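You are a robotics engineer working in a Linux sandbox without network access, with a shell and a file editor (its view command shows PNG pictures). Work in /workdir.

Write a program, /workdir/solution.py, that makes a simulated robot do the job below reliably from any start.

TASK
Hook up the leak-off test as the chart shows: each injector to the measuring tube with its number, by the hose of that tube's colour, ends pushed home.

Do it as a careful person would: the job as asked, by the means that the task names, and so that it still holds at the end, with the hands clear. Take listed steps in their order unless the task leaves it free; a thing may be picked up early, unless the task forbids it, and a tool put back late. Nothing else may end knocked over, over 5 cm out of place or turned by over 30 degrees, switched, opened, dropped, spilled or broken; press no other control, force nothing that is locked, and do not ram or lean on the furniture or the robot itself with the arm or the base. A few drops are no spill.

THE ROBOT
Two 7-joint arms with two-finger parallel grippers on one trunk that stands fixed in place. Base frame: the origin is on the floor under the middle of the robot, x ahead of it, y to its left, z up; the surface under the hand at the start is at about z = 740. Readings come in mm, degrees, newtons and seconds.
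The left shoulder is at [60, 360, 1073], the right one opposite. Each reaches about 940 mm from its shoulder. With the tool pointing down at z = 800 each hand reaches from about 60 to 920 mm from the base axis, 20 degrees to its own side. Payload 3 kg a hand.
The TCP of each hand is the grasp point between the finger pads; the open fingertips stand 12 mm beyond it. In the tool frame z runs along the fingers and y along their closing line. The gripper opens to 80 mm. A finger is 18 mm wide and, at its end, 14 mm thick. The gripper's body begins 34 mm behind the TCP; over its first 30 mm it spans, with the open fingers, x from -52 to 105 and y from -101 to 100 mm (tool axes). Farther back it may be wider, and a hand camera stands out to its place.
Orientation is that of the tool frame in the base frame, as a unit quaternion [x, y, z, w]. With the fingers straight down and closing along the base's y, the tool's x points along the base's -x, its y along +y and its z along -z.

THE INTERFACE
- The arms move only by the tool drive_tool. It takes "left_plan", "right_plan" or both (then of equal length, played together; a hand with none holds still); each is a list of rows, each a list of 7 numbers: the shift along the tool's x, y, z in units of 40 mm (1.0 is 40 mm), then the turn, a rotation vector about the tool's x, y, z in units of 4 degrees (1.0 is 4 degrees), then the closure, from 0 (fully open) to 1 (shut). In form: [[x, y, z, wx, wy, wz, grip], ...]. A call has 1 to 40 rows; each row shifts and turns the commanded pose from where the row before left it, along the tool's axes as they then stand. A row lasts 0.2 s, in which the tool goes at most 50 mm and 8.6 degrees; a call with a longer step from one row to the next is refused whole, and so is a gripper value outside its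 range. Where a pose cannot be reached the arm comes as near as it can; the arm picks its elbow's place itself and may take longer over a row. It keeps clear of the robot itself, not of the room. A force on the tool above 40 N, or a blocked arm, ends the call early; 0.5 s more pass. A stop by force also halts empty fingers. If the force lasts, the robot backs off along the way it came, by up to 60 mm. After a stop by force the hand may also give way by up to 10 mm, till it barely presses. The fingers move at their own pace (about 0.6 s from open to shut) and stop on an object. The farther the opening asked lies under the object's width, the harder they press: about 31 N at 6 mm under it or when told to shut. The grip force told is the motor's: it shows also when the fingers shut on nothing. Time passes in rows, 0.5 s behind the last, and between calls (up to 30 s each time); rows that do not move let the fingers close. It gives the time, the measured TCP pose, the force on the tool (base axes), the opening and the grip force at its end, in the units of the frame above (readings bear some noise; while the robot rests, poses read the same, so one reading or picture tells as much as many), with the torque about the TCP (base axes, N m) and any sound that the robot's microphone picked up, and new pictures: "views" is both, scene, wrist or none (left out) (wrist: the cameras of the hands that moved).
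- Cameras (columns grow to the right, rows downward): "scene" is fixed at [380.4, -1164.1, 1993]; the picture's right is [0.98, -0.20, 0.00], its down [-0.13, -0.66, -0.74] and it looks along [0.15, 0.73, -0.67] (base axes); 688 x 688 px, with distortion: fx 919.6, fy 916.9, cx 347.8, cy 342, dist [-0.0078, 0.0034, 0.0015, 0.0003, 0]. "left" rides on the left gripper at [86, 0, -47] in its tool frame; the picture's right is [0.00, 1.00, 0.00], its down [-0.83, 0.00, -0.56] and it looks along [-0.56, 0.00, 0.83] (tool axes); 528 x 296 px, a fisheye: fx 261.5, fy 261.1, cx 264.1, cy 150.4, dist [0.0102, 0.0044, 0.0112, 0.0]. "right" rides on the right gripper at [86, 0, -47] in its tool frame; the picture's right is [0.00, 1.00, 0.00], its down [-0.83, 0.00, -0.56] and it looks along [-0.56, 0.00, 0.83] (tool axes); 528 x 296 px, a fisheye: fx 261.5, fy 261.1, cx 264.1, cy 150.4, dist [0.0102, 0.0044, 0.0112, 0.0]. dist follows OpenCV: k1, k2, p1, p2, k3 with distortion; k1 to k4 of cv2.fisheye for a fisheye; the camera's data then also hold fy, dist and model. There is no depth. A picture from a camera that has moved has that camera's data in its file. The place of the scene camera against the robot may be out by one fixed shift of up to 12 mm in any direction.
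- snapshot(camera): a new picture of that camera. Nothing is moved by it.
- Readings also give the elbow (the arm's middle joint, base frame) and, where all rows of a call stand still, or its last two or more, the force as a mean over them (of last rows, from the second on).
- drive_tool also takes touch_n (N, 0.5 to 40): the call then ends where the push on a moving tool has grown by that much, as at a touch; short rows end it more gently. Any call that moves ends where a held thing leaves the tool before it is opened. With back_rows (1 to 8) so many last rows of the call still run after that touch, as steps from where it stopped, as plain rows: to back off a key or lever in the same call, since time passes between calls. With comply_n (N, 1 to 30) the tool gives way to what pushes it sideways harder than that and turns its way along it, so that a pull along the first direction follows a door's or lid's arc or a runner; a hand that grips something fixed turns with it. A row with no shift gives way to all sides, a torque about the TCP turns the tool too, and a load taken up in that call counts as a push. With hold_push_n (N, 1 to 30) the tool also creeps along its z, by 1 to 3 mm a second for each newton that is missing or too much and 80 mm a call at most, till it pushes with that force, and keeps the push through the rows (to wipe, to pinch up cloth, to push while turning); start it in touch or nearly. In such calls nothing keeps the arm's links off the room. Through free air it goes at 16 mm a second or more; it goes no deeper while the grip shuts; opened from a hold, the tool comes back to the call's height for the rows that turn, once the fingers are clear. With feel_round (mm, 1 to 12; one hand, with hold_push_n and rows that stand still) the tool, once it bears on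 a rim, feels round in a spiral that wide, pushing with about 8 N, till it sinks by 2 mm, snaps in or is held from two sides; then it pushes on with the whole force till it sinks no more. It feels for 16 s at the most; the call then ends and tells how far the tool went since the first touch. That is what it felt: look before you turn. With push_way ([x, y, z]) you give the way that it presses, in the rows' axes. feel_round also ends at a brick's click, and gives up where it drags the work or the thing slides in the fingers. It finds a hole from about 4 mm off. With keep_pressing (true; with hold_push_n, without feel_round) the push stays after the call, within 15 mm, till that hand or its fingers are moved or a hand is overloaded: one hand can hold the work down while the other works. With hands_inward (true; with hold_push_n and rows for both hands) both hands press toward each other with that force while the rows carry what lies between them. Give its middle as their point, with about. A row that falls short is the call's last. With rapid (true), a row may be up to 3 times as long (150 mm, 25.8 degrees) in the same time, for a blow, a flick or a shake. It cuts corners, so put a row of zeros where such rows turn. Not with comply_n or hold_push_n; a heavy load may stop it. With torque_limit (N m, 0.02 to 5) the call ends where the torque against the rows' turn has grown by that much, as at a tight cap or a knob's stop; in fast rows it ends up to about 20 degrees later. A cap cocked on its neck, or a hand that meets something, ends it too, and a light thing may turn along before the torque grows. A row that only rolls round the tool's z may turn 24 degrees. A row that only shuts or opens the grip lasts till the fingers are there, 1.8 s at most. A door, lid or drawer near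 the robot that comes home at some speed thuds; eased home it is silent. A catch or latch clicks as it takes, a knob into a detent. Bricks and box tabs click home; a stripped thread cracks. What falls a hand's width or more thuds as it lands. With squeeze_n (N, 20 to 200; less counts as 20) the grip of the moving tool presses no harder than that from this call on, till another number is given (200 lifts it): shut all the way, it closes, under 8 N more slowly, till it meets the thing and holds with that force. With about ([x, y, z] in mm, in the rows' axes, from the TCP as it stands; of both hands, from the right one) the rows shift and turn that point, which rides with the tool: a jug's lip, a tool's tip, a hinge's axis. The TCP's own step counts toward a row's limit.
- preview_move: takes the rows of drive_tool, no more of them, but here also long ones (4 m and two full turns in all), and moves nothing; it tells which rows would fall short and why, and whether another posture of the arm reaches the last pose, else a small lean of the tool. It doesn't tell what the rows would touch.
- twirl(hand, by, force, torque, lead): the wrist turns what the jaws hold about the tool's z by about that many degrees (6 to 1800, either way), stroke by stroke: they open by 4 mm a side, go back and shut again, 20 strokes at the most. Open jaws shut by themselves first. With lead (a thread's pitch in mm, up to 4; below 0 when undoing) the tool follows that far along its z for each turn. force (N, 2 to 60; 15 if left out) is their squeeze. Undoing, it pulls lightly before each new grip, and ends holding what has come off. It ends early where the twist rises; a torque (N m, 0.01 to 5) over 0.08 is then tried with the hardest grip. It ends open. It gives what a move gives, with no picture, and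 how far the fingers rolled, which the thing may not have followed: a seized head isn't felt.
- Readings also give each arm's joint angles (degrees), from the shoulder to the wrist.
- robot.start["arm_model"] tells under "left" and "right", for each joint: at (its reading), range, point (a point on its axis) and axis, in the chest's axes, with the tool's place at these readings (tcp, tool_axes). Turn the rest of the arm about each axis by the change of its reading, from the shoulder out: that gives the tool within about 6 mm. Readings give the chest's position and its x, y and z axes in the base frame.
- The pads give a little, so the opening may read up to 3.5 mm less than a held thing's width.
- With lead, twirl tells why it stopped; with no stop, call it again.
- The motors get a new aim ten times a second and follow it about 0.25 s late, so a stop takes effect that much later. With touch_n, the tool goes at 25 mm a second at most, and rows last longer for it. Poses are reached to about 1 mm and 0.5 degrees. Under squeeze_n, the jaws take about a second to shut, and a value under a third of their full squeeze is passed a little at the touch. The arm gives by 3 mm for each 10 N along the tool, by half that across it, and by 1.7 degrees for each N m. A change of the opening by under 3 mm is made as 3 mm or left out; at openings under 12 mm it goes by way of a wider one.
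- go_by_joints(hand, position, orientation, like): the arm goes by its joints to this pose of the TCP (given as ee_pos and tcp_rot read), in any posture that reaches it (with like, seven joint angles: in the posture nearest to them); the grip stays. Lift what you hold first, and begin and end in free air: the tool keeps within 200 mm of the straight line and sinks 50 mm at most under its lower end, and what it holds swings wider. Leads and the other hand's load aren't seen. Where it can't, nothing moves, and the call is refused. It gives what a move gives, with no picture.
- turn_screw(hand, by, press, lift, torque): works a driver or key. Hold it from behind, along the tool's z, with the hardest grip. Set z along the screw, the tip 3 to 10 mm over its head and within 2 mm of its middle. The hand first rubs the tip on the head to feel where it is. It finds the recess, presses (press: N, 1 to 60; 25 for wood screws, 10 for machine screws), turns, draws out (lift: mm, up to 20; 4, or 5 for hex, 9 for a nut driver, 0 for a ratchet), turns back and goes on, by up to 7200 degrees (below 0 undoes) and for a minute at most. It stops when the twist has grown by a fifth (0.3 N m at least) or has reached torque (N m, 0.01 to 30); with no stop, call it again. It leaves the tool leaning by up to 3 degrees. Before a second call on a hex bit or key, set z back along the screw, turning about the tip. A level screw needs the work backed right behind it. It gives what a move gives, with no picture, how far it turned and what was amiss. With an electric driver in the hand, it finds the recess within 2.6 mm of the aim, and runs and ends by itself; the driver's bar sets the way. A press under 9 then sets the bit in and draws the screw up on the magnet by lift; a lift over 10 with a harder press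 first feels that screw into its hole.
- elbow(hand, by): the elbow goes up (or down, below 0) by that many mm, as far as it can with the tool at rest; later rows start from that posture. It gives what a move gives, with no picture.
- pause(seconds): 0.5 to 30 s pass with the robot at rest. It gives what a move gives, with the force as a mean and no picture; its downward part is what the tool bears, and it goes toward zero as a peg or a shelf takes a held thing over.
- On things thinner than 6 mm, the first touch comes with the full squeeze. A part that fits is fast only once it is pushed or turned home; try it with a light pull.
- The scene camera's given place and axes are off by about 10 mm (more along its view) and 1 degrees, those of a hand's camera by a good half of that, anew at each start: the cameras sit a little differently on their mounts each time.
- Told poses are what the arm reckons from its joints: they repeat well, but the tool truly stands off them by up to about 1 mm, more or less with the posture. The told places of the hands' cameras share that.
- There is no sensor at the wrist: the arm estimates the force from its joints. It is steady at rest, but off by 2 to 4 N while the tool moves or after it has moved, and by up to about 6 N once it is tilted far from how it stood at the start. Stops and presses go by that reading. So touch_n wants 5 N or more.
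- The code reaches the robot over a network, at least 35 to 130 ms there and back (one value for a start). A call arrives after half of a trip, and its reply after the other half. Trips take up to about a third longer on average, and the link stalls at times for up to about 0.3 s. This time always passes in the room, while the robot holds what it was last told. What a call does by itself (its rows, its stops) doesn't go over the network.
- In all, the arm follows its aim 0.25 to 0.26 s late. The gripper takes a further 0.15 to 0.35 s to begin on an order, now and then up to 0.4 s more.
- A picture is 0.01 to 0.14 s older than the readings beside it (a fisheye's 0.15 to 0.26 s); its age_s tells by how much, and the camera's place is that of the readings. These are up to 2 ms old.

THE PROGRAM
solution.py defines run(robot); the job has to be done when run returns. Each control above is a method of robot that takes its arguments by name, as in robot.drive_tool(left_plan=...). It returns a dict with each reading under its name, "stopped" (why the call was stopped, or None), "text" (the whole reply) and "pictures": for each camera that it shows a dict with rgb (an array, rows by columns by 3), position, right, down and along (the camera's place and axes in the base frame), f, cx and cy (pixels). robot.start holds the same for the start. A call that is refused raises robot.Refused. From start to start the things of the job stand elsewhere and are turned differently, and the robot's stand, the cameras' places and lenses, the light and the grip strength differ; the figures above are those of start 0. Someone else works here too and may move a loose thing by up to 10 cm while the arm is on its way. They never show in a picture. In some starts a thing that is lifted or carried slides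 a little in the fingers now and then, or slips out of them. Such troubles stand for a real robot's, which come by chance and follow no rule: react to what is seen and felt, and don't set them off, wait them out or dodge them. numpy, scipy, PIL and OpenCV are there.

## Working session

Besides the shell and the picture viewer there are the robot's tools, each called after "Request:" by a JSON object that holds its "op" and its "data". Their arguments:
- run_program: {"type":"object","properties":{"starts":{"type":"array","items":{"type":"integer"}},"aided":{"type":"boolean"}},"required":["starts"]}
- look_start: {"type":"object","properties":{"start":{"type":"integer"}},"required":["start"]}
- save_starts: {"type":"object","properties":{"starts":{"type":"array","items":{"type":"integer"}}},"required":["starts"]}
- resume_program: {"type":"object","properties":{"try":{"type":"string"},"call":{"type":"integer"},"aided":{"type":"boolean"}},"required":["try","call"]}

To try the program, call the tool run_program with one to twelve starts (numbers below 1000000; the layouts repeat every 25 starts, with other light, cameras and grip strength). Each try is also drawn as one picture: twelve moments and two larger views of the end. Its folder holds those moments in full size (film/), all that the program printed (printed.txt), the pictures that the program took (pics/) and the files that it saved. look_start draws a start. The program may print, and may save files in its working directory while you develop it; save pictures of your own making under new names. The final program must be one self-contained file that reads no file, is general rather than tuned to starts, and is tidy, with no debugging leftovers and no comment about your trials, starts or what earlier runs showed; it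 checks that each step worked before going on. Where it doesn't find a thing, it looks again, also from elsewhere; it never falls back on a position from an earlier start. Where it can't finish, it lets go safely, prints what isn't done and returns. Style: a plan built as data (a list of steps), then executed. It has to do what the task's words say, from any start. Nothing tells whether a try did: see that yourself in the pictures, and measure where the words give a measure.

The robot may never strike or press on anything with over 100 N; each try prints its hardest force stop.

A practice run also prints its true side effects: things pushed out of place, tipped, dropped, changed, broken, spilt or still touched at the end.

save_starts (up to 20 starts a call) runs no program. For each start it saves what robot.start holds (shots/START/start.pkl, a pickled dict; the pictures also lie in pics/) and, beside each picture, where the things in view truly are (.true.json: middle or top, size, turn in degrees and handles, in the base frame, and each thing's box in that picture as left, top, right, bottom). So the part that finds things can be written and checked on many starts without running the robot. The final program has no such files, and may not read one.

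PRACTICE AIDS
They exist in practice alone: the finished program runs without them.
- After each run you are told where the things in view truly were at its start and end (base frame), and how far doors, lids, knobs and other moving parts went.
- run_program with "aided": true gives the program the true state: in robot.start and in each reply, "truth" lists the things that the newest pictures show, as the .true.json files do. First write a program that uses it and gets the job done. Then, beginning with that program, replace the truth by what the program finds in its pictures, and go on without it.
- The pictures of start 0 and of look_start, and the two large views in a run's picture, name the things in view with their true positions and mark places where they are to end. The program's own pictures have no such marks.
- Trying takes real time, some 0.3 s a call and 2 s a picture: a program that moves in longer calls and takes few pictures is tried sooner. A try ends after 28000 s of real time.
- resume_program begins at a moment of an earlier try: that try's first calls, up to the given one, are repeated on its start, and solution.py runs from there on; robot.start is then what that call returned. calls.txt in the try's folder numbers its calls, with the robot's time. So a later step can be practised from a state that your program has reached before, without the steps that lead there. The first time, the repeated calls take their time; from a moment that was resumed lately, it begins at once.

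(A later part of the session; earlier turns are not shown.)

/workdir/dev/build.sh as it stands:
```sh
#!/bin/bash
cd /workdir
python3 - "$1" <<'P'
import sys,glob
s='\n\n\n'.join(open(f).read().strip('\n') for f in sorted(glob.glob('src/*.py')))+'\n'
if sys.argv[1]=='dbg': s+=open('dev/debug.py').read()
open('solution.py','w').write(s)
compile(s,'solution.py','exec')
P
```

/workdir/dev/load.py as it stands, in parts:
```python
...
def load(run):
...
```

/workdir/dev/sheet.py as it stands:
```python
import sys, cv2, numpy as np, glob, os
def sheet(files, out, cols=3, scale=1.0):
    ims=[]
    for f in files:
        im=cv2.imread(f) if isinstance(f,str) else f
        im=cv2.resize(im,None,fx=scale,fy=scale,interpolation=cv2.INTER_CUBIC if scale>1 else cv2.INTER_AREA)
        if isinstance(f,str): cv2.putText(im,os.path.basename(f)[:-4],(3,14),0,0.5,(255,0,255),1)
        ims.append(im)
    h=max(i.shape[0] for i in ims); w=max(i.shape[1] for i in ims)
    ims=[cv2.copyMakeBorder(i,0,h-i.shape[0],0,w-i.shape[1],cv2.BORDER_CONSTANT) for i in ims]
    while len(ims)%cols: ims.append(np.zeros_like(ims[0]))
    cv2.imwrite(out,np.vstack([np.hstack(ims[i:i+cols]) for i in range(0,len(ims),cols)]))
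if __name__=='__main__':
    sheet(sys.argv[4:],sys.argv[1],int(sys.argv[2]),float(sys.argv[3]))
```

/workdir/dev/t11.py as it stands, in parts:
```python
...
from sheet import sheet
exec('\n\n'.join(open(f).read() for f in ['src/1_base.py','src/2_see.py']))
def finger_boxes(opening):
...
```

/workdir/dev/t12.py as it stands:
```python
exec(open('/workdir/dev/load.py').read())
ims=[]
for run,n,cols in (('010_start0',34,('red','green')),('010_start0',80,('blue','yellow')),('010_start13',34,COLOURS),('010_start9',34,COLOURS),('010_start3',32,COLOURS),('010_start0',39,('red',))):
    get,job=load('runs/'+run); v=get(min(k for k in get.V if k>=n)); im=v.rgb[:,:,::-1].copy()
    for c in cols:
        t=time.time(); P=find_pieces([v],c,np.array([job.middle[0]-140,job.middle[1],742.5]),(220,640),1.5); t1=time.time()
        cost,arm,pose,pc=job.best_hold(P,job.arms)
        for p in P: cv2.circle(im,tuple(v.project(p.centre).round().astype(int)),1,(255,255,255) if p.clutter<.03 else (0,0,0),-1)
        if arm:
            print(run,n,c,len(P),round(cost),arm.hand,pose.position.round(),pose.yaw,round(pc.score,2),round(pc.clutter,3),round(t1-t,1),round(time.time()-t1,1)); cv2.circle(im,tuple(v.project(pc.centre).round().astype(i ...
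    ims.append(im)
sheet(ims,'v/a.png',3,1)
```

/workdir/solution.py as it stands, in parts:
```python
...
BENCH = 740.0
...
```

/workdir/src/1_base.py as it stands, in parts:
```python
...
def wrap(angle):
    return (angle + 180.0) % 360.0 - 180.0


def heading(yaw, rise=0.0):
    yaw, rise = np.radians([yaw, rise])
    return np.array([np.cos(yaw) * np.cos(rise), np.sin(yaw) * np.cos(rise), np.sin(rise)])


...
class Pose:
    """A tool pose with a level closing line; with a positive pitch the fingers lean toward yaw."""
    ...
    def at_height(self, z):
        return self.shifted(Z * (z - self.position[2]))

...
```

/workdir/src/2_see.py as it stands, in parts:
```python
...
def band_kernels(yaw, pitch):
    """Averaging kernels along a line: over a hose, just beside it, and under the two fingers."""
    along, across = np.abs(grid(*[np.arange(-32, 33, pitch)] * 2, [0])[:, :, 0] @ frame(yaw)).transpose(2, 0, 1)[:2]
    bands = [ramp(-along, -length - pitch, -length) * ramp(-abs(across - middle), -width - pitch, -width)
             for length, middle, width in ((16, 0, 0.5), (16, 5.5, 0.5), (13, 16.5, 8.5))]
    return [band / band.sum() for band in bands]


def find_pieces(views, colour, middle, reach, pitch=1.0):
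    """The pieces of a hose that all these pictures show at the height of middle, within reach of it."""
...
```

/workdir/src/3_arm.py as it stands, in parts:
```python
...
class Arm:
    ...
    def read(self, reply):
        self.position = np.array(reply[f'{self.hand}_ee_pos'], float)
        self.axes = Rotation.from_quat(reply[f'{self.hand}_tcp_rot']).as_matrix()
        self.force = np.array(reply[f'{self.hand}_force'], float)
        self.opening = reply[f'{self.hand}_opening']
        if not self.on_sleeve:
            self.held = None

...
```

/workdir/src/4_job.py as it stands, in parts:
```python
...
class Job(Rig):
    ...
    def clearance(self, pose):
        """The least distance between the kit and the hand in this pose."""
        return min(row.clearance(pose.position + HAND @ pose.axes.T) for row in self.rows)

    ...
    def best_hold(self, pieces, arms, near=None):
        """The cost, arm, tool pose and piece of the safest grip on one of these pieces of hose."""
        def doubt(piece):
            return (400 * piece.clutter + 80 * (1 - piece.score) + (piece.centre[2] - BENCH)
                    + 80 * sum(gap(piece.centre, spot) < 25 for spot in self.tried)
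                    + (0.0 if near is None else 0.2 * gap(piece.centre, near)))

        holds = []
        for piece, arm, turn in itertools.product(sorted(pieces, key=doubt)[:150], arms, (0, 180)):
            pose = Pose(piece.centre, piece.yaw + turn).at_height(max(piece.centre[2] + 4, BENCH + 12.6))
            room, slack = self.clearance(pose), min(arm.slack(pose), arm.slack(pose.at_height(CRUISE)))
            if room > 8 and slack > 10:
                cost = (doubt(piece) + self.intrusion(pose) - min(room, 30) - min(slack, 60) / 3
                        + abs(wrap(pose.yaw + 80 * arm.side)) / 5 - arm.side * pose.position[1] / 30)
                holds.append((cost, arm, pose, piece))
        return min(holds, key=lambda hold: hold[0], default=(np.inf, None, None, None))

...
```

View /workdir/v/a.png

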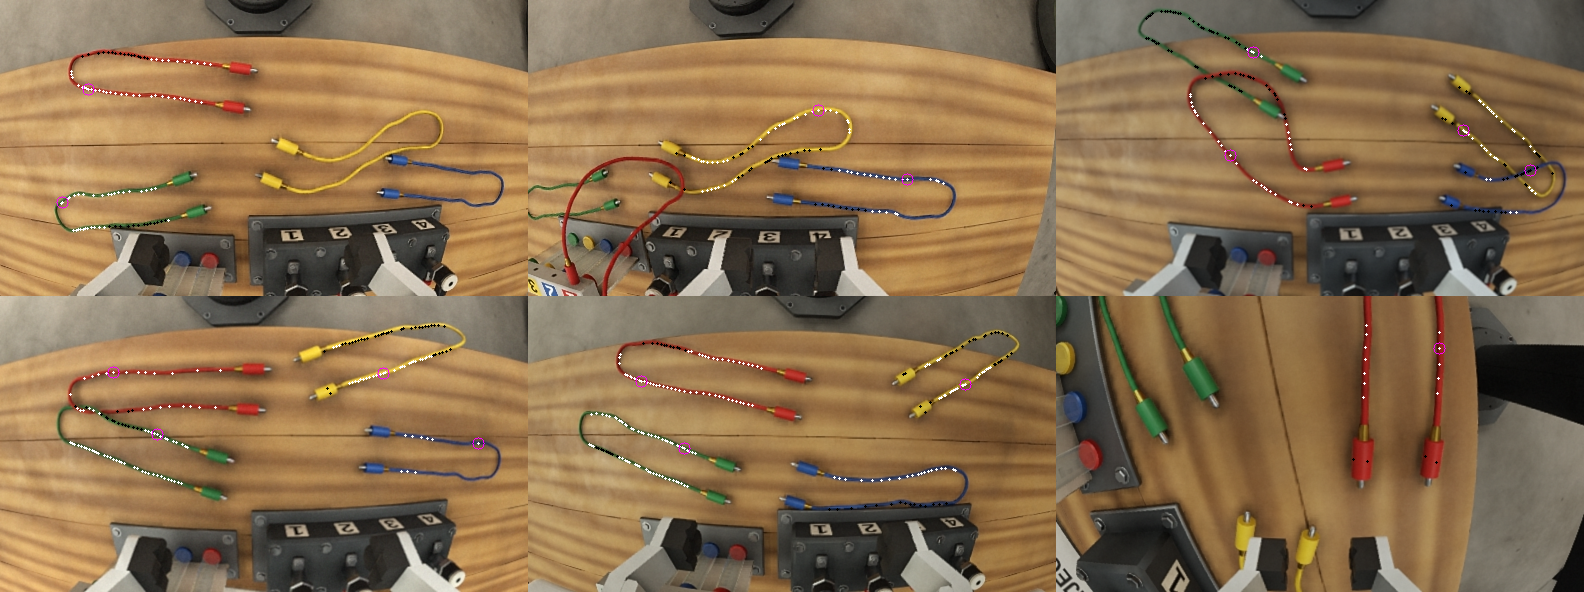

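```bash
cd /workdir && python3 - <<'E'
import re
p='src/2_see.py'; s=open(p).read()
s=s.replace("((16, 0, 0.5), (16, 5.5, 0.5), (13, 16.5, 8.5))","((10, 0, 0.5), (8, 5.5, 0.5), (10.5, 16.5, 8))")
open(p,'w').write(s)
p='src/4_job.py'; s=open(p).read()
s=s.replace("""        for piece, arm, turn in itertools.product(sorted(pieces, key=doubt)[:150], arms, (0, 180)):
            pose = Pose(piece.centre, piece.yaw + turn).at_height(max(piece.centre[2] + 4, BENCH + 12.6))
""","""        for piece, arm, turn, pitch in itertools.product(sorted(pieces, key=doubt)[:300], arms, (0, 180), (0, 14)):
            lowest = BENCH + 0.6 + heading(pitch)[:2] @ (12, 9)
            pose = Pose(piece.centre, piece.yaw + turn, pitch).at_height(max(piece.centre[2] + 4, lowest))
""").replace("+ abs(wrap(pose.yaw + 80 * arm.side)) / 5 -","+ pitch + abs(wrap(pose.yaw + 80 * arm.side)) / 5 -")
open(p,'w').write(s)
E
python3 dev/t12.py | grep 'start3\|start13'; dev/build.sh dbg
```

```text
010_start13 34 red 60 -43 right [ 671. -156.  753.] 45.0 0.97 0.0 0.6 0.1
010_start13 34 blue 26 -36 left [681. 304. 753.] 285.0 0.9 0.031 0.6 0.1
010_start13 34 yellow 56 -37 left [623. 159. 753.] 240.0 0.92 0.0 0.6 0.1
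010_start13 34 green 64 -39 right [ 533. -120.  753.] 60.0 0.89 0.001 0.6 0.1
010_start3 32 red 75 -53 right [ 556. -320.  753.] 75.0 0.95 0.0 0.6 0.2
010_start3 32 yellow 49 -44 left [555. 159. 753.] 292.5 0.93 0.0 0.6 0.1
010_start3 32 green 84 -40 right [ 661. -228.  753.] 67.5 0.89 0.0 0.6 0.2
```

```bash
cd /workdir && cat > dev/t13.py <<'E'
exec(open('/workdir/dev/load.py').read())
get,job=load('runs/010_start3'); v=get(32); ims=[]
for im in (v.rgb[:,:,::-1],*[np.dstack([v.paint[c]*255]*3).astype('u1') for c in ('blue','wood')]): ims.append(cv2.resize(im[130:240,340:470],None,fx=4,fy=4,interpolation=cv2.INTER_CUBIC))
sheet(ims,'v/a.png',3,1)
for p in find_pieces([v],'blue',np.array([job.middle[0]-140,job.middle[1],742.5]),(220,640),1.5):
    if p.centre[1]>190: print(p.centre.round(),p.yaw,round(p.score,2),round(p.clutter,2),round(job.clearance(Pose(p.centre+10*Z,p.yaw))))
print(job.rows)
E
python3 dev/t13.py
```

```text
Traceback (most recent call last):
  File "/workdir/dev/t13.py", line 2, in <module>
    get,job=load('runs/010_start3'); v=get(32); ims=[]
                                       ~~~^^^^
  File "<string>", line 11, in get
KeyError: 32
```

View /workdir/v/a.png

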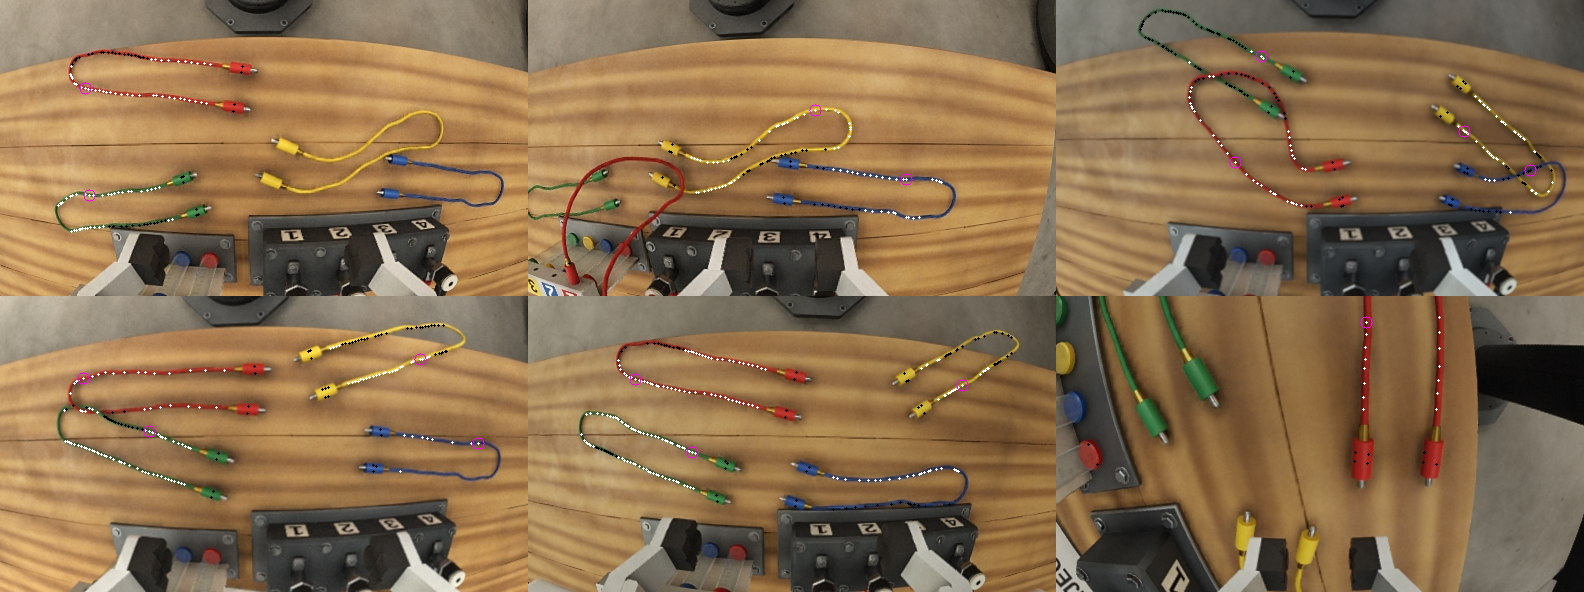

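Request:
{"op": "run_program", "data": {"starts": [0,3,9,13,22,16], "aided": true}}

```text
start 0: the program ran to its end; ended at 748 s after 468 calls; force stops 0; side effects: lo hose yellow a is still touched; lo hose yellow b is still touched; picture: runs/014_start0/film.png
truly, at the start (base frame, mm): red hose middle [492.0, -168.0, 743.0]; red hose end middle [493.0, -17.0, 747.0], turned 10.0 degrees; red hose end middle [543.0, -26.0, 747.0], turned 162.0 degrees; blue hose middle [663.0, 346.0, 743.0]; blue hose end middle [614.0, 203.0, 747.0], turned 8.0 degrees; blue hose end middle [663.0, 195.0, 747.0], turned 107.0 degrees; yellow hose middle [600.0, 170.0, 743.0]; yellow hose end middle [594.0, 43.0, 747.0], turned 18.0 degrees; yellow hose end middle [639.0, 22.0, 747.0], turned 151.0 degrees; green hose middle [692.0, -234.0, 743.0]; green hose end middle [637.0, -97.0, 747.0], turned -167.0 degrees; green hose end middle [684.0, -81.0, 747.0], turned 24.0 degrees
truly, at the end (base frame, mm): red hose middle [636.0, -222.0, 748.0]; red hose end middle [546.0, -133.0, 750.0], turned -73.0 degrees; red hose end middle [593.0, -126.0, 748.0], turned -67.0 degrees; blue hose middle [587.0, -157.0, 752.0]; blue hose end middle [636.0, -35.0, 748.0], turned -141.0 degrees; blue hose end middle [710.0, -173.0, 751.0], turned -160.0 degrees; yellow hose middle [544.0, -59.0, 977.0]; yellow hose end middle [629.0, -188.0, 1009.0], turned 73.0 degrees; yellow hose end middle [596.0, 94.0, 1002.0], turned 16.0 degrees; green hose middle [693.0, -234.0, 743.0]; green hose end middle [636.0, -98.0, 747.0], turned 22.0 degrees; green hose end middle [685.0, -82.0, 747.0], turned 32.0 degrees; hose chart middle [995.0, -43.0, 873.0], turned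 -81.0 degrees
Setback: the end did not snap into injector 1
Setback: the dangling red end was missed
Setback: the dangling red end was missed
Setback: the dangling red end was missed
Setback: no dangling end of the red hose is seen
Setback: the dangling red end was missed
Setback: the end did not snap into injector 2
Setback: no dangling end of the blue hose is seen
Setback: no dangling end of the blue hose is seen
Setback: no dangling end of the blue hose is seen
Setback: no dangling end of the blue hose is seen
Setback: no dangling end of the blue hose is seen
Setback: a hand did not get where it was sent
Setback: a hand did not get where it was sent
Setback: a hand did not get where it was sent
Setback: a hand did not get where it was sent
Setback: a hand did not get where it was sent
Setback: a hand did not get where it was sent
Setback: a hand did not get where it was sent
Setback: a hand did not get where it was sent
Setback: a hand did not get where it was sent
Setback: a hand did not get where it was sent
Setback: a hand did not get where it was sent
Setback: a hand did not get where it was sent
Setback: a hand did not get where it was sent
Setback: a hand did not get where it was sent
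Setback: a hand did not get where it was sent
Not done: red hose to tube 1
Not done: blue hose to tube 2
Not done: yellow hose to tube 3
Not done: green hose to tube 4
Not done: red hose to injector 1
Not done: blue hose to injector 2
Not done: yellow hose to injector 3
Not done: green hose to injector 4
calls 468 pics 138 sim 747.6 real 1599

start 3: the program ran to its end; ended at 694 s after 428 calls; force stops 1, the hardest at 40 N; side effects: lo hose yellow a is still touched; lo hose yellow b is still touched; picture: runs/014_start3/film.png
truly, at the start (base frame, mm): red hose middle [550.0, -240.0, 743.0]; red hose end middle [561.0, -89.0, 747.0], turned 6.0 degrees; red hose end middle [610.0, -101.0, 747.0], turned 158.0 degrees; blue hose middle [713.0, 69.0, 743.0]; blue hose end middle [681.0, -70.0, 747.0], turned 148.0 degrees; blue hose end middle [729.0, -86.0, 747.0], turned 142.0 degrees; yellow hose middle [502.0, 200.0, 733.0]; yellow hose end middle [554.0, 58.0, 747.0], turned -146.0 degrees; yellow hose end middle [597.0, 85.0, 747.0], turned -148.0 degrees; green hose middle [656.0, -329.0, 743.0]; green hose end middle [678.0, -180.0, 747.0], turned 152.0 degrees; green hose end middle [725.0, -195.0, 747.0], turned -10.0 degrees
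truly, at the end (base frame, mm): red hose middle [690.0, 8.0, 786.0]; red hose end middle [780.0, -167.0, 875.0], turned 89.0 degrees; red hose end middle [612.0, 201.0, 747.0], turned -176.0 degrees; blue hose middle [713.0, 69.0, 743.0]; blue hose end middle [681.0, -70.0, 747.0], turned 148.0 degrees; blue hose end middle [729.0, -86.0, 747.0], turned 142.0 degrees; yellow hose middle [646.0, -120.0, 956.0]; yellow hose end middle [714.0, -290.0, 991.0], turned -97.0 degrees; yellow hose end middle [632.0, 46.0, 1004.0], turned -176.0 degrees; green hose middle [656.0, -329.0, 743.0]; green hose end middle [678.0, -180.0, 747.0], turned 152.0 degrees; green hose end middle [725.0, -195.0, 747.0], turned -10.0 degrees; hose chart middle [1015.0, -156.0, 873.0], turned -93.0 degrees
Setback: the end did not snap into injector 1
Setback: a hand did not get where it was sent
Setback: the move was stopped: stopped in row 6 (right hand): the force on the tool passed its limit at 40 N (the readings are from after the stop) (hand on the other arm); the commanded pose is now the measured one
Setback: a hand did not get where it was sent
Setback: a hand did not get where it was sent
Setback: a hand did not get where it was sent
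Setback: a hand did not get where it was sent
Setback: a hand did not get where it was sent
Setback: a hand did not get where it was sent
Setback: a hand did not get where it was sent
Setback: a hand did not get where it was sent
Setback: a hand did not get where it was sent
Setback: the dangling yellow end was missed
Setback: the dangling yellow end was missed
Setback: the dangling yellow end was missed
Setback: the end did not snap into injector 3
Setback: no dangling end of the yellow hose is seen
Setback: a hand did not get where it was sent
Setback: a hand did not get where it was sent
Setback: a hand did not get where it was sent
Setback: a hand did not get where it was sent
Setback: a hand did not get where it was sent
Setback: a hand did not get where it was sent
Setback: a hand did not get where it was sent
Setback: a hand did not get where it was sent
Setback: a hand did not get where it was sent
Setback: a hand did not get where it was sent
Not done: blue hose to tube 2
Not done: yellow hose to tube 3
Not done: green hose to tube 4
Not done: red hose to injector 1
Not done: blue hose to injector 2
Not done: yellow hose to injector 3
Not done: green hose to injector 4
calls 428 pics 121 sim 693.6 real 1558

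start 9: the program ran to its end; ended at 1350 s after 844 calls; force stops 0; side effects: none; picture: runs/014_start9/film.png
truly, at the start (base frame, mm): red hose middle [526.0, -57.0, 744.0]; red hose end middle [507.0, 95.0, 747.0], turned 0.0 degrees; red hose end middle [556.0, 88.0, 747.0], turned -4.0 degrees; blue hose middle [625.0, 406.0, 743.0]; blue hose end middle [584.0, 261.0, 747.0], turned 161.0 degrees; blue hose end middle [633.0, 255.0, 747.0], turned 92.0 degrees; yellow hose middle [459.0, 315.0, 736.0]; yellow hose end middle [487.0, 166.0, 747.0], turned -157.0 degrees; yellow hose end middle [534.0, 185.0, 747.0], turned -157.0 degrees; green hose middle [594.0, -98.0, 744.0]; green hose end middle [615.0, 49.0, 747.0], turned 161.0 degrees; green hose end middle [665.0, 38.0, 747.0], turned 148.0 degrees
truly, at the end (base frame, mm): red hose middle [553.0, 88.0, 745.0]; red hose end middle [568.0, 162.0, 747.0], turned -113.0 degrees; red hose end middle [670.0, 74.0, 747.0], turned -29.0 degrees; blue hose middle [451.0, 253.0, 730.0]; blue hose end middle [526.0, 147.0, 747.0], turned 48.0 degrees; blue hose end middle [578.0, 181.0, 747.0], turned 76.0 degrees; yellow hose middle [485.0, 151.0, 749.0]; yellow hose end middle [551.0, 27.0, 747.0], turned -99.0 degrees; yellow hose end middle [593.0, 129.0, 749.0], turned 113.0 degrees; green hose middle [636.0, 65.0, 790.0]; green hose end middle [503.0, 221.0, 752.0], turned 37.0 degrees; green hose end middle [730.0, -92.0, 875.0], turned -92.0 degrees
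Setback: the end did not snap into injector 1
Setback: no dangling end of the red hose is seen
Setback: the end did not snap into injector 1
Setback: no dangling end of the red hose is seen
Setback: the end did not snap into tube 1
Setback: no dangling end of the red hose is seen
Setback: the dangling blue end was missed
Setback: the dangling blue end was missed
Setback: a hand did not get where it was sent
Setback: the dangling blue end was missed
Setback: the dangling blue end was missed
Setback: a hand did not get where it was sent
Setback: the dangling yellow end was missed
Setback: the end did not snap into injector 3
Setback: the dangling yellow end was missed
Setback: the end did not snap into tube 3
Setback: no dangling end of the yellow hose is seen
Setback: the dangling yellow end was missed
Setback: the end did not snap into tube 4
Setback: the dangling green end was missed
Setback: the end did not snap into injector 4
Setback: the dangling green end was missed
Setback: the dangling green end was missed
Setback: the end did not snap into injector 4
Not done: red hose to tube 1
Not done: blue hose to tube 2
Not done: yellow hose to tube 3
Not done: red hose to injector 1
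Not done: blue hose to injector 2
Not done: yellow hose to injector 3
Not done: green hose to injector 4
calls 844 pics 222 sim 1350.1 real 3163

start 13: the program ran to its end; ended at 1104 s after 685 calls; force stops 0; side effects: none; picture: runs/014_start13/film.png
truly, at the start (base frame, mm): red hose middle [635.0, -132.0, 744.0]; red hose end middle [672.0, -26.0, 747.0], turned 57.0 degrees; red hose end middle [721.0, -15.0, 747.0], turned -174.0 degrees; blue hose middle [715.0, 300.0, 746.0]; blue hose end middle [678.0, 164.0, 747.0], turned 30.0 degrees; blue hose end middle [725.0, 147.0, 747.0], turned 155.0 degrees; yellow hose middle [655.0, 264.0, 743.0]; yellow hose end middle [559.0, 147.0, 747.0], turned 107.0 degrees; yellow hose end middle [602.0, 122.0, 747.0], turned 144.0 degrees; green hose middle [504.0, -221.0, 738.0]; green hose end middle [556.0, -79.0, 747.0], turned -31.0 degrees; green hose end middle [601.0, -107.0, 747.0], turned -28.0 degrees
truly, at the end (base frame, mm): red hose middle [733.0, -36.0, 822.0]; red hose end middle [800.0, -3.0, 879.0], turned 37.0 degrees; red hose end middle [780.0, -117.0, 874.0], turned 88.0 degrees; blue hose middle [573.0, -130.0, 748.0]; blue hose end middle [617.0, -32.0, 749.0], turned -46.0 degrees; blue hose end middle [684.0, -50.0, 749.0], turned -162.0 degrees; yellow hose middle [644.0, 22.0, 748.0]; yellow hose end middle [594.0, -69.0, 747.0], turned 92.0 degrees; yellow hose end middle [653.0, -84.0, 749.0], turned -104.0 degrees; green hose middle [546.0, -100.0, 763.0]; green hose end middle [648.0, -23.0, 749.0], turned -113.0 degrees; green hose end middle [636.0, -193.0, 749.0], turned 174.0 degrees
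Setback: the end did not snap into tube 1
Setback: the dangling red end was missed
Setback: the dangling blue end was missed
Setback: the end did not snap into injector 2
Setback: no dangling end of the blue hose is seen
Setback: no dangling end of the blue hose is seen
Setback: no dangling end of the blue hose is seen
Setback: no dangling end of the blue hose is seen
Setback: the dangling yellow end was missed
Setback: the end did not snap into injector 3
Setback: the dangling yellow end was missed
Setback: the dangling yellow end was missed
Setback: the dangling yellow end was missed
Setback: the dangling yellow end was missed
Setback: the dangling green end was missed
Setback: the end did not snap into injector 4
Setback: no dangling end of the green hose is seen
Setback: no dangling end of the green hose is seen
Setback: no dangling end of the green hose is seen
Setback: no dangling end of the green hose is seen
Not done: blue hose to tube 2
Not done: yellow hose to tube 3
Not done: green hose to tube 4
Not done: blue hose to injector 2
Not done: yellow hose to injector 3
Not done: green hose to injector 4
calls 685 pics 202 sim 1103.7 real 2478

start 22: the program ran to its end; ended at 578 s after 372 calls; force stops 0; side effects: none; picture: runs/014_start22/film.png
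truly, at the start (base frame, mm): red hose middle [621.0, -33.0, 743.0]; red hose end middle [567.0, 108.0, 747.0], turned 32.0 degrees; red hose end middle [616.0, 118.0, 747.0], turned -177.0 degrees; blue hose middle [628.0, 395.0, 745.0]; blue hose end middle [687.0, 258.0, 747.0], turned -149.0 degrees; blue hose end middle [717.0, 274.0, 747.0], turned -147.0 degrees; yellow hose middle [622.0, 410.0, 745.0]; yellow hose end middle [553.0, 274.0, 747.0], turned -18.0 degrees; yellow hose end middle [593.0, 264.0, 747.0], turned 178.0 degrees; green hose middle [749.0, -107.0, 743.0]; green hose end middle [692.0, 19.0, 747.0], turned -152.0 degrees; green hose end middle [734.0, 47.0, 747.0], turned 39.0 degrees
truly, at the end (base frame, mm): red hose middle [751.0, 100.0, 831.0]; red hose end middle [781.0, 33.0, 875.0], turned 90.0 degrees; red hose end middle [800.0, 147.0, 879.0], turned 46.0 degrees; blue hose middle [731.0, 100.0, 827.0]; blue hose end middle [781.0, -9.0, 875.0], turned 90.0 degrees; blue hose end middle [800.0, 213.0, 878.0], turned 31.0 degrees; yellow hose middle [726.0, 112.0, 845.0]; yellow hose end middle [781.0, -51.0, 875.0], turned 89.0 degrees; yellow hose end middle [800.0, 278.0, 879.0], turned 14.0 degrees; green hose middle [749.0, -107.0, 743.0]; green hose end middle [692.0, 19.0, 747.0], turned -152.0 degrees; green hose end middle [734.0, 47.0, 747.0], turned 39.0 degrees
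Setback: no dangling end of the red hose is seen
Setback: a hand did not get where it was sent
Setback: the dangling yellow end was missed
Setback: a hand did not get where it was sent
Setback: a hand did not get where it was sent
Setback: a hand did not get where it was sent
Setback: a hand did not get where it was sent
Setback: a hand did not get where it was sent
Setback: a hand did not get where it was sent
Not done: green hose to tube 4
Not done: green hose to injector 4
calls 372 pics 123 sim 577.9 real 1095

start 16: the program ran to its end; ended at 829 s after 527 calls; force stops 0; side effects: none; picture: runs/014_start16/film.png
truly, at the start (base frame, mm): red hose middle [622.0, -185.0, 744.0]; red hose end middle [508.0, -88.0, 747.0], turned 22.0 degrees; red hose end middle [550.0, -50.0, 747.0], turned -144.0 degrees; blue hose middle [649.0, 293.0, 743.0]; blue hose end middle [597.0, 152.0, 747.0], turned 157.0 degrees; blue hose end middle [646.0, 142.0, 747.0], turned 88.0 degrees; yellow hose middle [443.0, 187.0, 728.0]; yellow hose end middle [497.0, 47.0, 747.0], turned -146.0 degrees; yellow hose end middle [538.0, 76.0, 747.0], turned -146.0 degrees; green hose middle [585.0, -233.0, 745.0]; green hose end middle [619.0, -83.0, 747.0], turned -37.0 degrees; green hose end middle [692.0, -121.0, 748.0], turned -120.0 degrees
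truly, at the end (base frame, mm): red hose middle [508.0, -122.0, 743.0]; red hose end middle [620.0, -138.0, 747.0], turned -45.0 degrees; red hose end middle [608.0, -35.0, 747.0], turned 69.0 degrees; blue hose middle [683.0, -41.0, 826.0]; blue hose end middle [730.0, -159.0, 874.0], turned 90.0 degrees; blue hose end middle [749.0, 63.0, 879.0], turned 36.0 degrees; yellow hose middle [505.0, 166.0, 744.0]; yellow hose end middle [563.0, 45.0, 749.0], turned -84.0 degrees; yellow hose end middle [572.0, 73.0, 747.0], turned -33.0 degrees; green hose middle [701.0, -24.0, 878.0]; green hose end middle [730.0, -242.0, 874.0], turned -91.0 degrees; green hose end middle [750.0, 192.0, 878.0], turned -159.0 degrees
Setback: the end did not snap into injector 1
Setback: no dangling end of the red hose is seen
Setback: no dangling end of the red hose is seen
Setback: no dangling end of the red hose is seen
Setback: no dangling end of the red hose is seen
Setback: no dangling end of the red hose is seen
Setback: no dangling end of the yellow hose is seen
Setback: the end did not snap into tube 3
Setback: no dangling end of the yellow hose is seen
Setback: the dangling yellow end was missed
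Setback: the dangling yellow end was missed
Setback: the dangling yellow end was missed
Not done: red hose to tube 1
Not done: yellow hose to tube 3
Not done: red hose to injector 1
Not done: yellow hose to injector 3
calls 527 pics 163 sim 828.7 real 1770
```

```bash
cd /workdir; cat > dev/lg.sh <<'E'
#!/bin/bash
awk -v a=${2:-0} -v b=${3:-9999} '{n=substr($1,2)+0; if(n>=a&&n<=b) print}' /workdir/runs/$1/log.txt | sed -E 's/\.0([],])/\1/g; s/, /,/g; s/ [0-9]+s +/ /; s/([0-9]\.[0-9])[0-9]( |$)/\1\2/g' | awk '{ if (NF==3 && $2 ~ /^-?[0-9.]+$/) printf "(%s,%s)", $2, $3; else print }' | cut -c1-${4:-200}
E
dev/lg.sh 014_start0 0 200 230
```

```text
#32 kit [[[744.1,-129.8,874.8] 0.09] [[750.3,145,865.2] -0.02]] [[2.3,-1.5,-8.9,0.3,0.6,0.4] [2.5,-4.9,-8.1,0.3,0.3,0.6]] [green yellow blue red]
#32 pick red
#35 -> best_hold [-53.4 R P([504,-253,753] 75 0) Pc(z742 s0.9 c0.00)]
#42 -> best_hold [-52.8 R P([503,-253,753] 75 0) Pc(z742 s1.0 c0.00)]
#46 shut R P([504,-253,753] 75 0) z 752.8 F [-1.5,0.9,2.9] o 3.8
#55 -> spot_end End(r [612.5,13.5,1214.1] [-2,48,-88] s0.94)
#65 took L P([611,17,1219] -80 42) End(r [0.5,0,8] [77,0,64] s1.00) 12.9 true [0.3,-0.1,9.3]
#75 -> spot_end End(r [600.3,8.7,962.9] [-7,-32,-95] s0.98)
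#85 took R P([598,1,970] 80 54) End(r [-0.1,-0,7.7] [76,0,65] s0.90) 12.9 true [-0.4,0.6,8.1]
#85 plug tube 1
#88 true held [-2.5,-0.4,7.9] tilt 92
(6.7,7.1)(4.0,13.3)(0.6,16.1)(-0.8,25.6)#97 seated 0.9
#99 plug injector 1
#102 true held [1.3,-0.2,9] tilt 4
(10.1,12.0)(7.9,6.1)(10.5,12.9)(10.4,10.6)(10.6,11.4)#118 XX plug the end did not snap into injector 1
#118 unplug t1
#123 shut R P([725,-67,881] 180 -40) z 881.0 F [-1.1,-1.6,2.8] o 12.9
#124 !! R ['heard: pop']
#136 -> spot_end End(r [657,-23.4,972.8] [-4,30,-95] s0.85)
#146 XX take the dangling red end was missed
#155 -> spot_end End(r [656.5,-31.4,970.6] [-2,30,-95] s0.90)
#165 XX take the dangling red end was missed
#174 -> spot_end End(r [654.8,-27.7,971.7] [-4,29,-95] s0.92)
#184 XX take the dangling red end was missed
#197 XX spot_end no dangling end of the red hose is seen
```

```bash
cd /workdir && cat > dev/vs.sh <<'E'
#!/bin/bash
# vs.sh run from to [cols] [scale] [out]: contact sheet of the pictures between two calls
cd /workdir; python3 dev/sheet.py v/${6:-a}.png ${4:-4} ${5:-0.75} $(for n in $(seq $2 $3); do f=$(printf 'runs/%s/v%03d.png' $1 $n); [ -f $f ] && echo $f; done)
E
chmod +x dev/vs.sh; dev/vs.sh 014_start0 124 146 4 0.75; for s in 3 9 13 22 16; do echo "== $s"; dev/lg.sh 014_start$s 0 999 200 | grep -A2 'plug [ti]' | grep -v '^--' | head -24 | tr '\n' ' ' | sed 's/#[0-9]* plug/\n&/g' | cut -c1-220; echo; done
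```

```text
== 3

#83 plug tube 1 #86 true held [-1.2,-0.1,7.1] tilt 91 (6.7,6.6)(3.4,9.7)(-0.1,13.5)(-1.7,19.3)#95 seated 1.0 
#97 plug injector 1 #100 true held [0.5,0.8,7.9] tilt 1 (8.0,5.7)(8.5,8.0)(9.7,9.4)(9.8,9.3)(9.8,7.5)#116 XX plug the end did not snap into injector 1 #116 unplug t1 #121 shut R P([776,-168,881] 180 -40) z 880.9 F [-0.8,
#142 plug tube 1 #145 true held [0.8,0.1,11.1] tilt 94 (7.2,10.9)(5.5,17.5)(3.2,23.3)(1.8,30.7)#154 seated 1.0 
#156 plug injector 1 #159 true held [5.1,1.2,15.2] tilt 10 (16.9,20.1)#162 drive L P([797,-48,897] -45 50) err [-3.1,0,4.3] F [0.2,3.4,2.8] o 12.6 [163,-84,-111,74,-96,23,22] #163 unplug t1 #166 !! R ['stopped in row 6 (

== 9

#85 plug tube 1 #88 true held [2.6,-0.7,8.1] tilt 92 (8.6,14.6)(10.0,18.1)(10.0,19.3)(7.5,8.1)(5.5,15.5)(2.9,17.7)(0.8,23.9)#106 seated 0.3 
#108 plug injector 1 #111 true held [-0.2,1,10.2] tilt 3 (10.0,9.7)(8.1,5.9)(10.3,8.7)(10.5,10.7)(9.4,7.5)#127 XX plug the end did not snap into injector 1 #127 unplug t1 #132 shut R P([725,34,879] 180 -40) z 880.5 F [-2
#165 plug tube 1 #168 true held [-0.2,-0.2,11.9] tilt 89 (10.6,16.6)(6.9,11.2)(5.7,18.9)(4.7,27.0)(0.2,27.6)#180 seated 0.6 
#182 plug injector 1 #185 true held [4.9,1.4,13.3] tilt 8 #186 drive L P([745,152,898] -45 51) err [1.3,0,4.5] F [0.6,1.3,0.2] o 12.4 [148,-54,-136,108,-58,-8,2] #203 XX plug the end did not snap into injector 1 #203 unp
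#243 plug tube 1 #246 true held [1.1,-0.3,9.4] tilt 96 (8.0,11.1)(9.6,19.5)(9.4,19.9)(6.5,7.9)(5.1,16.1)(4.3,22.7)(4.0,35.0)#261 XX plug the end did not snap into tube 1 #275 XX spot_end no dangling end of the red hose i

== 13

#85 plug tube 1 #88 true held [-6.8,0,11.6] tilt 92 (7.7,7.3)(6.8,12.6)(4.0,14.6)(2.8,22.2)(1.5,29.9)(-0.2,37.4)#98 XX plug the end did not snap into tube 1 #100 !! R ['heard: thud,thud'] #108 -> spot_end End(r [649,55.5
#133 plug tube 1 #136 true held [-1.3,-0.1,10.9] tilt 91 (7.0,9.2)(3.8,13.8)(-0.0,15.0)#144 seated 0.8 
#146 plug injector 1 #149 true held [-1.4,-0.7,4.8] tilt 2 (6.6,5.7)(4.5,8.1)(4.0,12.5)(3.0,17.4)(-1.1,17.8)#159 seated 0.9 
#235 plug tube 2 #238 true held [-0.3,-0,9.9] tilt 90 (5.5,5.0)(3.3,14.1)(1.8,19.6)(-2.0,21.1)#247 seated 0.6 
#249 plug injector 2 #252 true held [0.8,0.4,9.4] tilt 2 (8.1,6.4)(9.2,10.2)(7.9,5.8)(9.7,8.8)(8.5,7.8)#268 XX plug the end did not snap into injector 2 #268 unplug t2 #273 shut R P([776,-156,879] 180 -40) z 879.7 F [0.1
#402 plug tube 3 #405 true held [-1.3,-0.4,10.1] tilt 90 (6.1,5.6)(3.8,12.8)(0.7,14.7)(-1.2,21.0)#414 seated 0.6 
#416 plug injector 3 

== 22

#97 plug tube 1 #100 true held [1.3,0.2,8.7] tilt 92 (6.5,11.0)(5.3,18.8)(1.1,18.1)#108 seated 0.9 
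#110 plug injector 1 #113 true held [2,0.6,7.9] tilt 3 (7.5,5.2)(5.7,9.7)(4.3,15.0)(0.1,15.6)#122 seated 0.8 
#183 plug tube 2 #186 true held [2.1,0.9,10.9] tilt 90 (7.6,10.6)(6.0,17.3)(2.2,18.1)#194 seated 0.5 
#196 plug injector 2 #199 true held [1.3,-0.2,9.3] tilt 1 (7.0,3.5)(5.6,8.0)(4.7,14.9)(2.5,18.1)(-0.3,20.5)#206 drive L P([796,217,884] -45 51) err [-0.1,-0.1,1] F [14.3,3.3,-1.3] o 13.0 [-36,59,53,105,4,-2,-63] 
#284 plug tube 3 #287 true held [2.9,0.3,10.4] tilt 88 (7.8,12.5)#292 !! R ["stopped in row 7 (right hand): the force on the tool changed by as much as was asked; the commanded pose now lies on the row's line,as far alon
#303 plug injector 3 #306 true held [-0.2,0.1,8.4] tilt 2 (7.5,5.5)(5.6,11.7)(4.5,16.3)(0.5,15.4)#315 seated 1.0 

== 16

#85 plug tube 1 #88 true held [1,0.4,9.1] tilt 92 (6.7,10.7)(5.3,19.5)(1.1,17.8)#96 seated 0.9 
#98 plug injector 1 #101 true held [1,0.2,6.2] tilt 1 (7.7,7.3)(9.5,10.1)(8.3,10.7)(9.4,9.3)(9.2,9.5)#117 XX plug the end did not snap into injector 1 #117 unplug t1 #122 shut R P([724,-116,882] 180 -40) z 880.4 F [-1.2,
#244 plug tube 2 #247 true held [-1.2,-0.3,7.3] tilt 92 (6.4,4.5)(5.3,11.1)(0.7,13.3)#255 seated 0.9 
#257 plug injector 2 #260 true held [1.1,0.4,8.3] tilt 4 (8.7,9.4)(7.3,6.6)(6.2,11.8)(5.0,17.4)(2.2,19.1)(1.2,24.8)#273 seated 0.9 
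#342 plug tube 3 #345 true held [0.4,-0.8,6.7] tilt 101 (8.4,12.4)(9.7,21.6)(6.8,8.2)(6.3,18.6)(4.9,26.8)(4.1,35.6)#357 XX plug the end did not snap into tube 3 #359 !! R ['heard: thud'] #360 drive R P([597,-220,1350] 80
#488 plug tube 4 #491 true held [1.5,0.1,10.4] tilt 97 (6.9,5.2)(4.8,12.4)(3.6,19.3)(2.7,27.9)(-1.5,29.0)(-4.8,33.5)#502 seated 0.9 
#504 plug injector 4 
```

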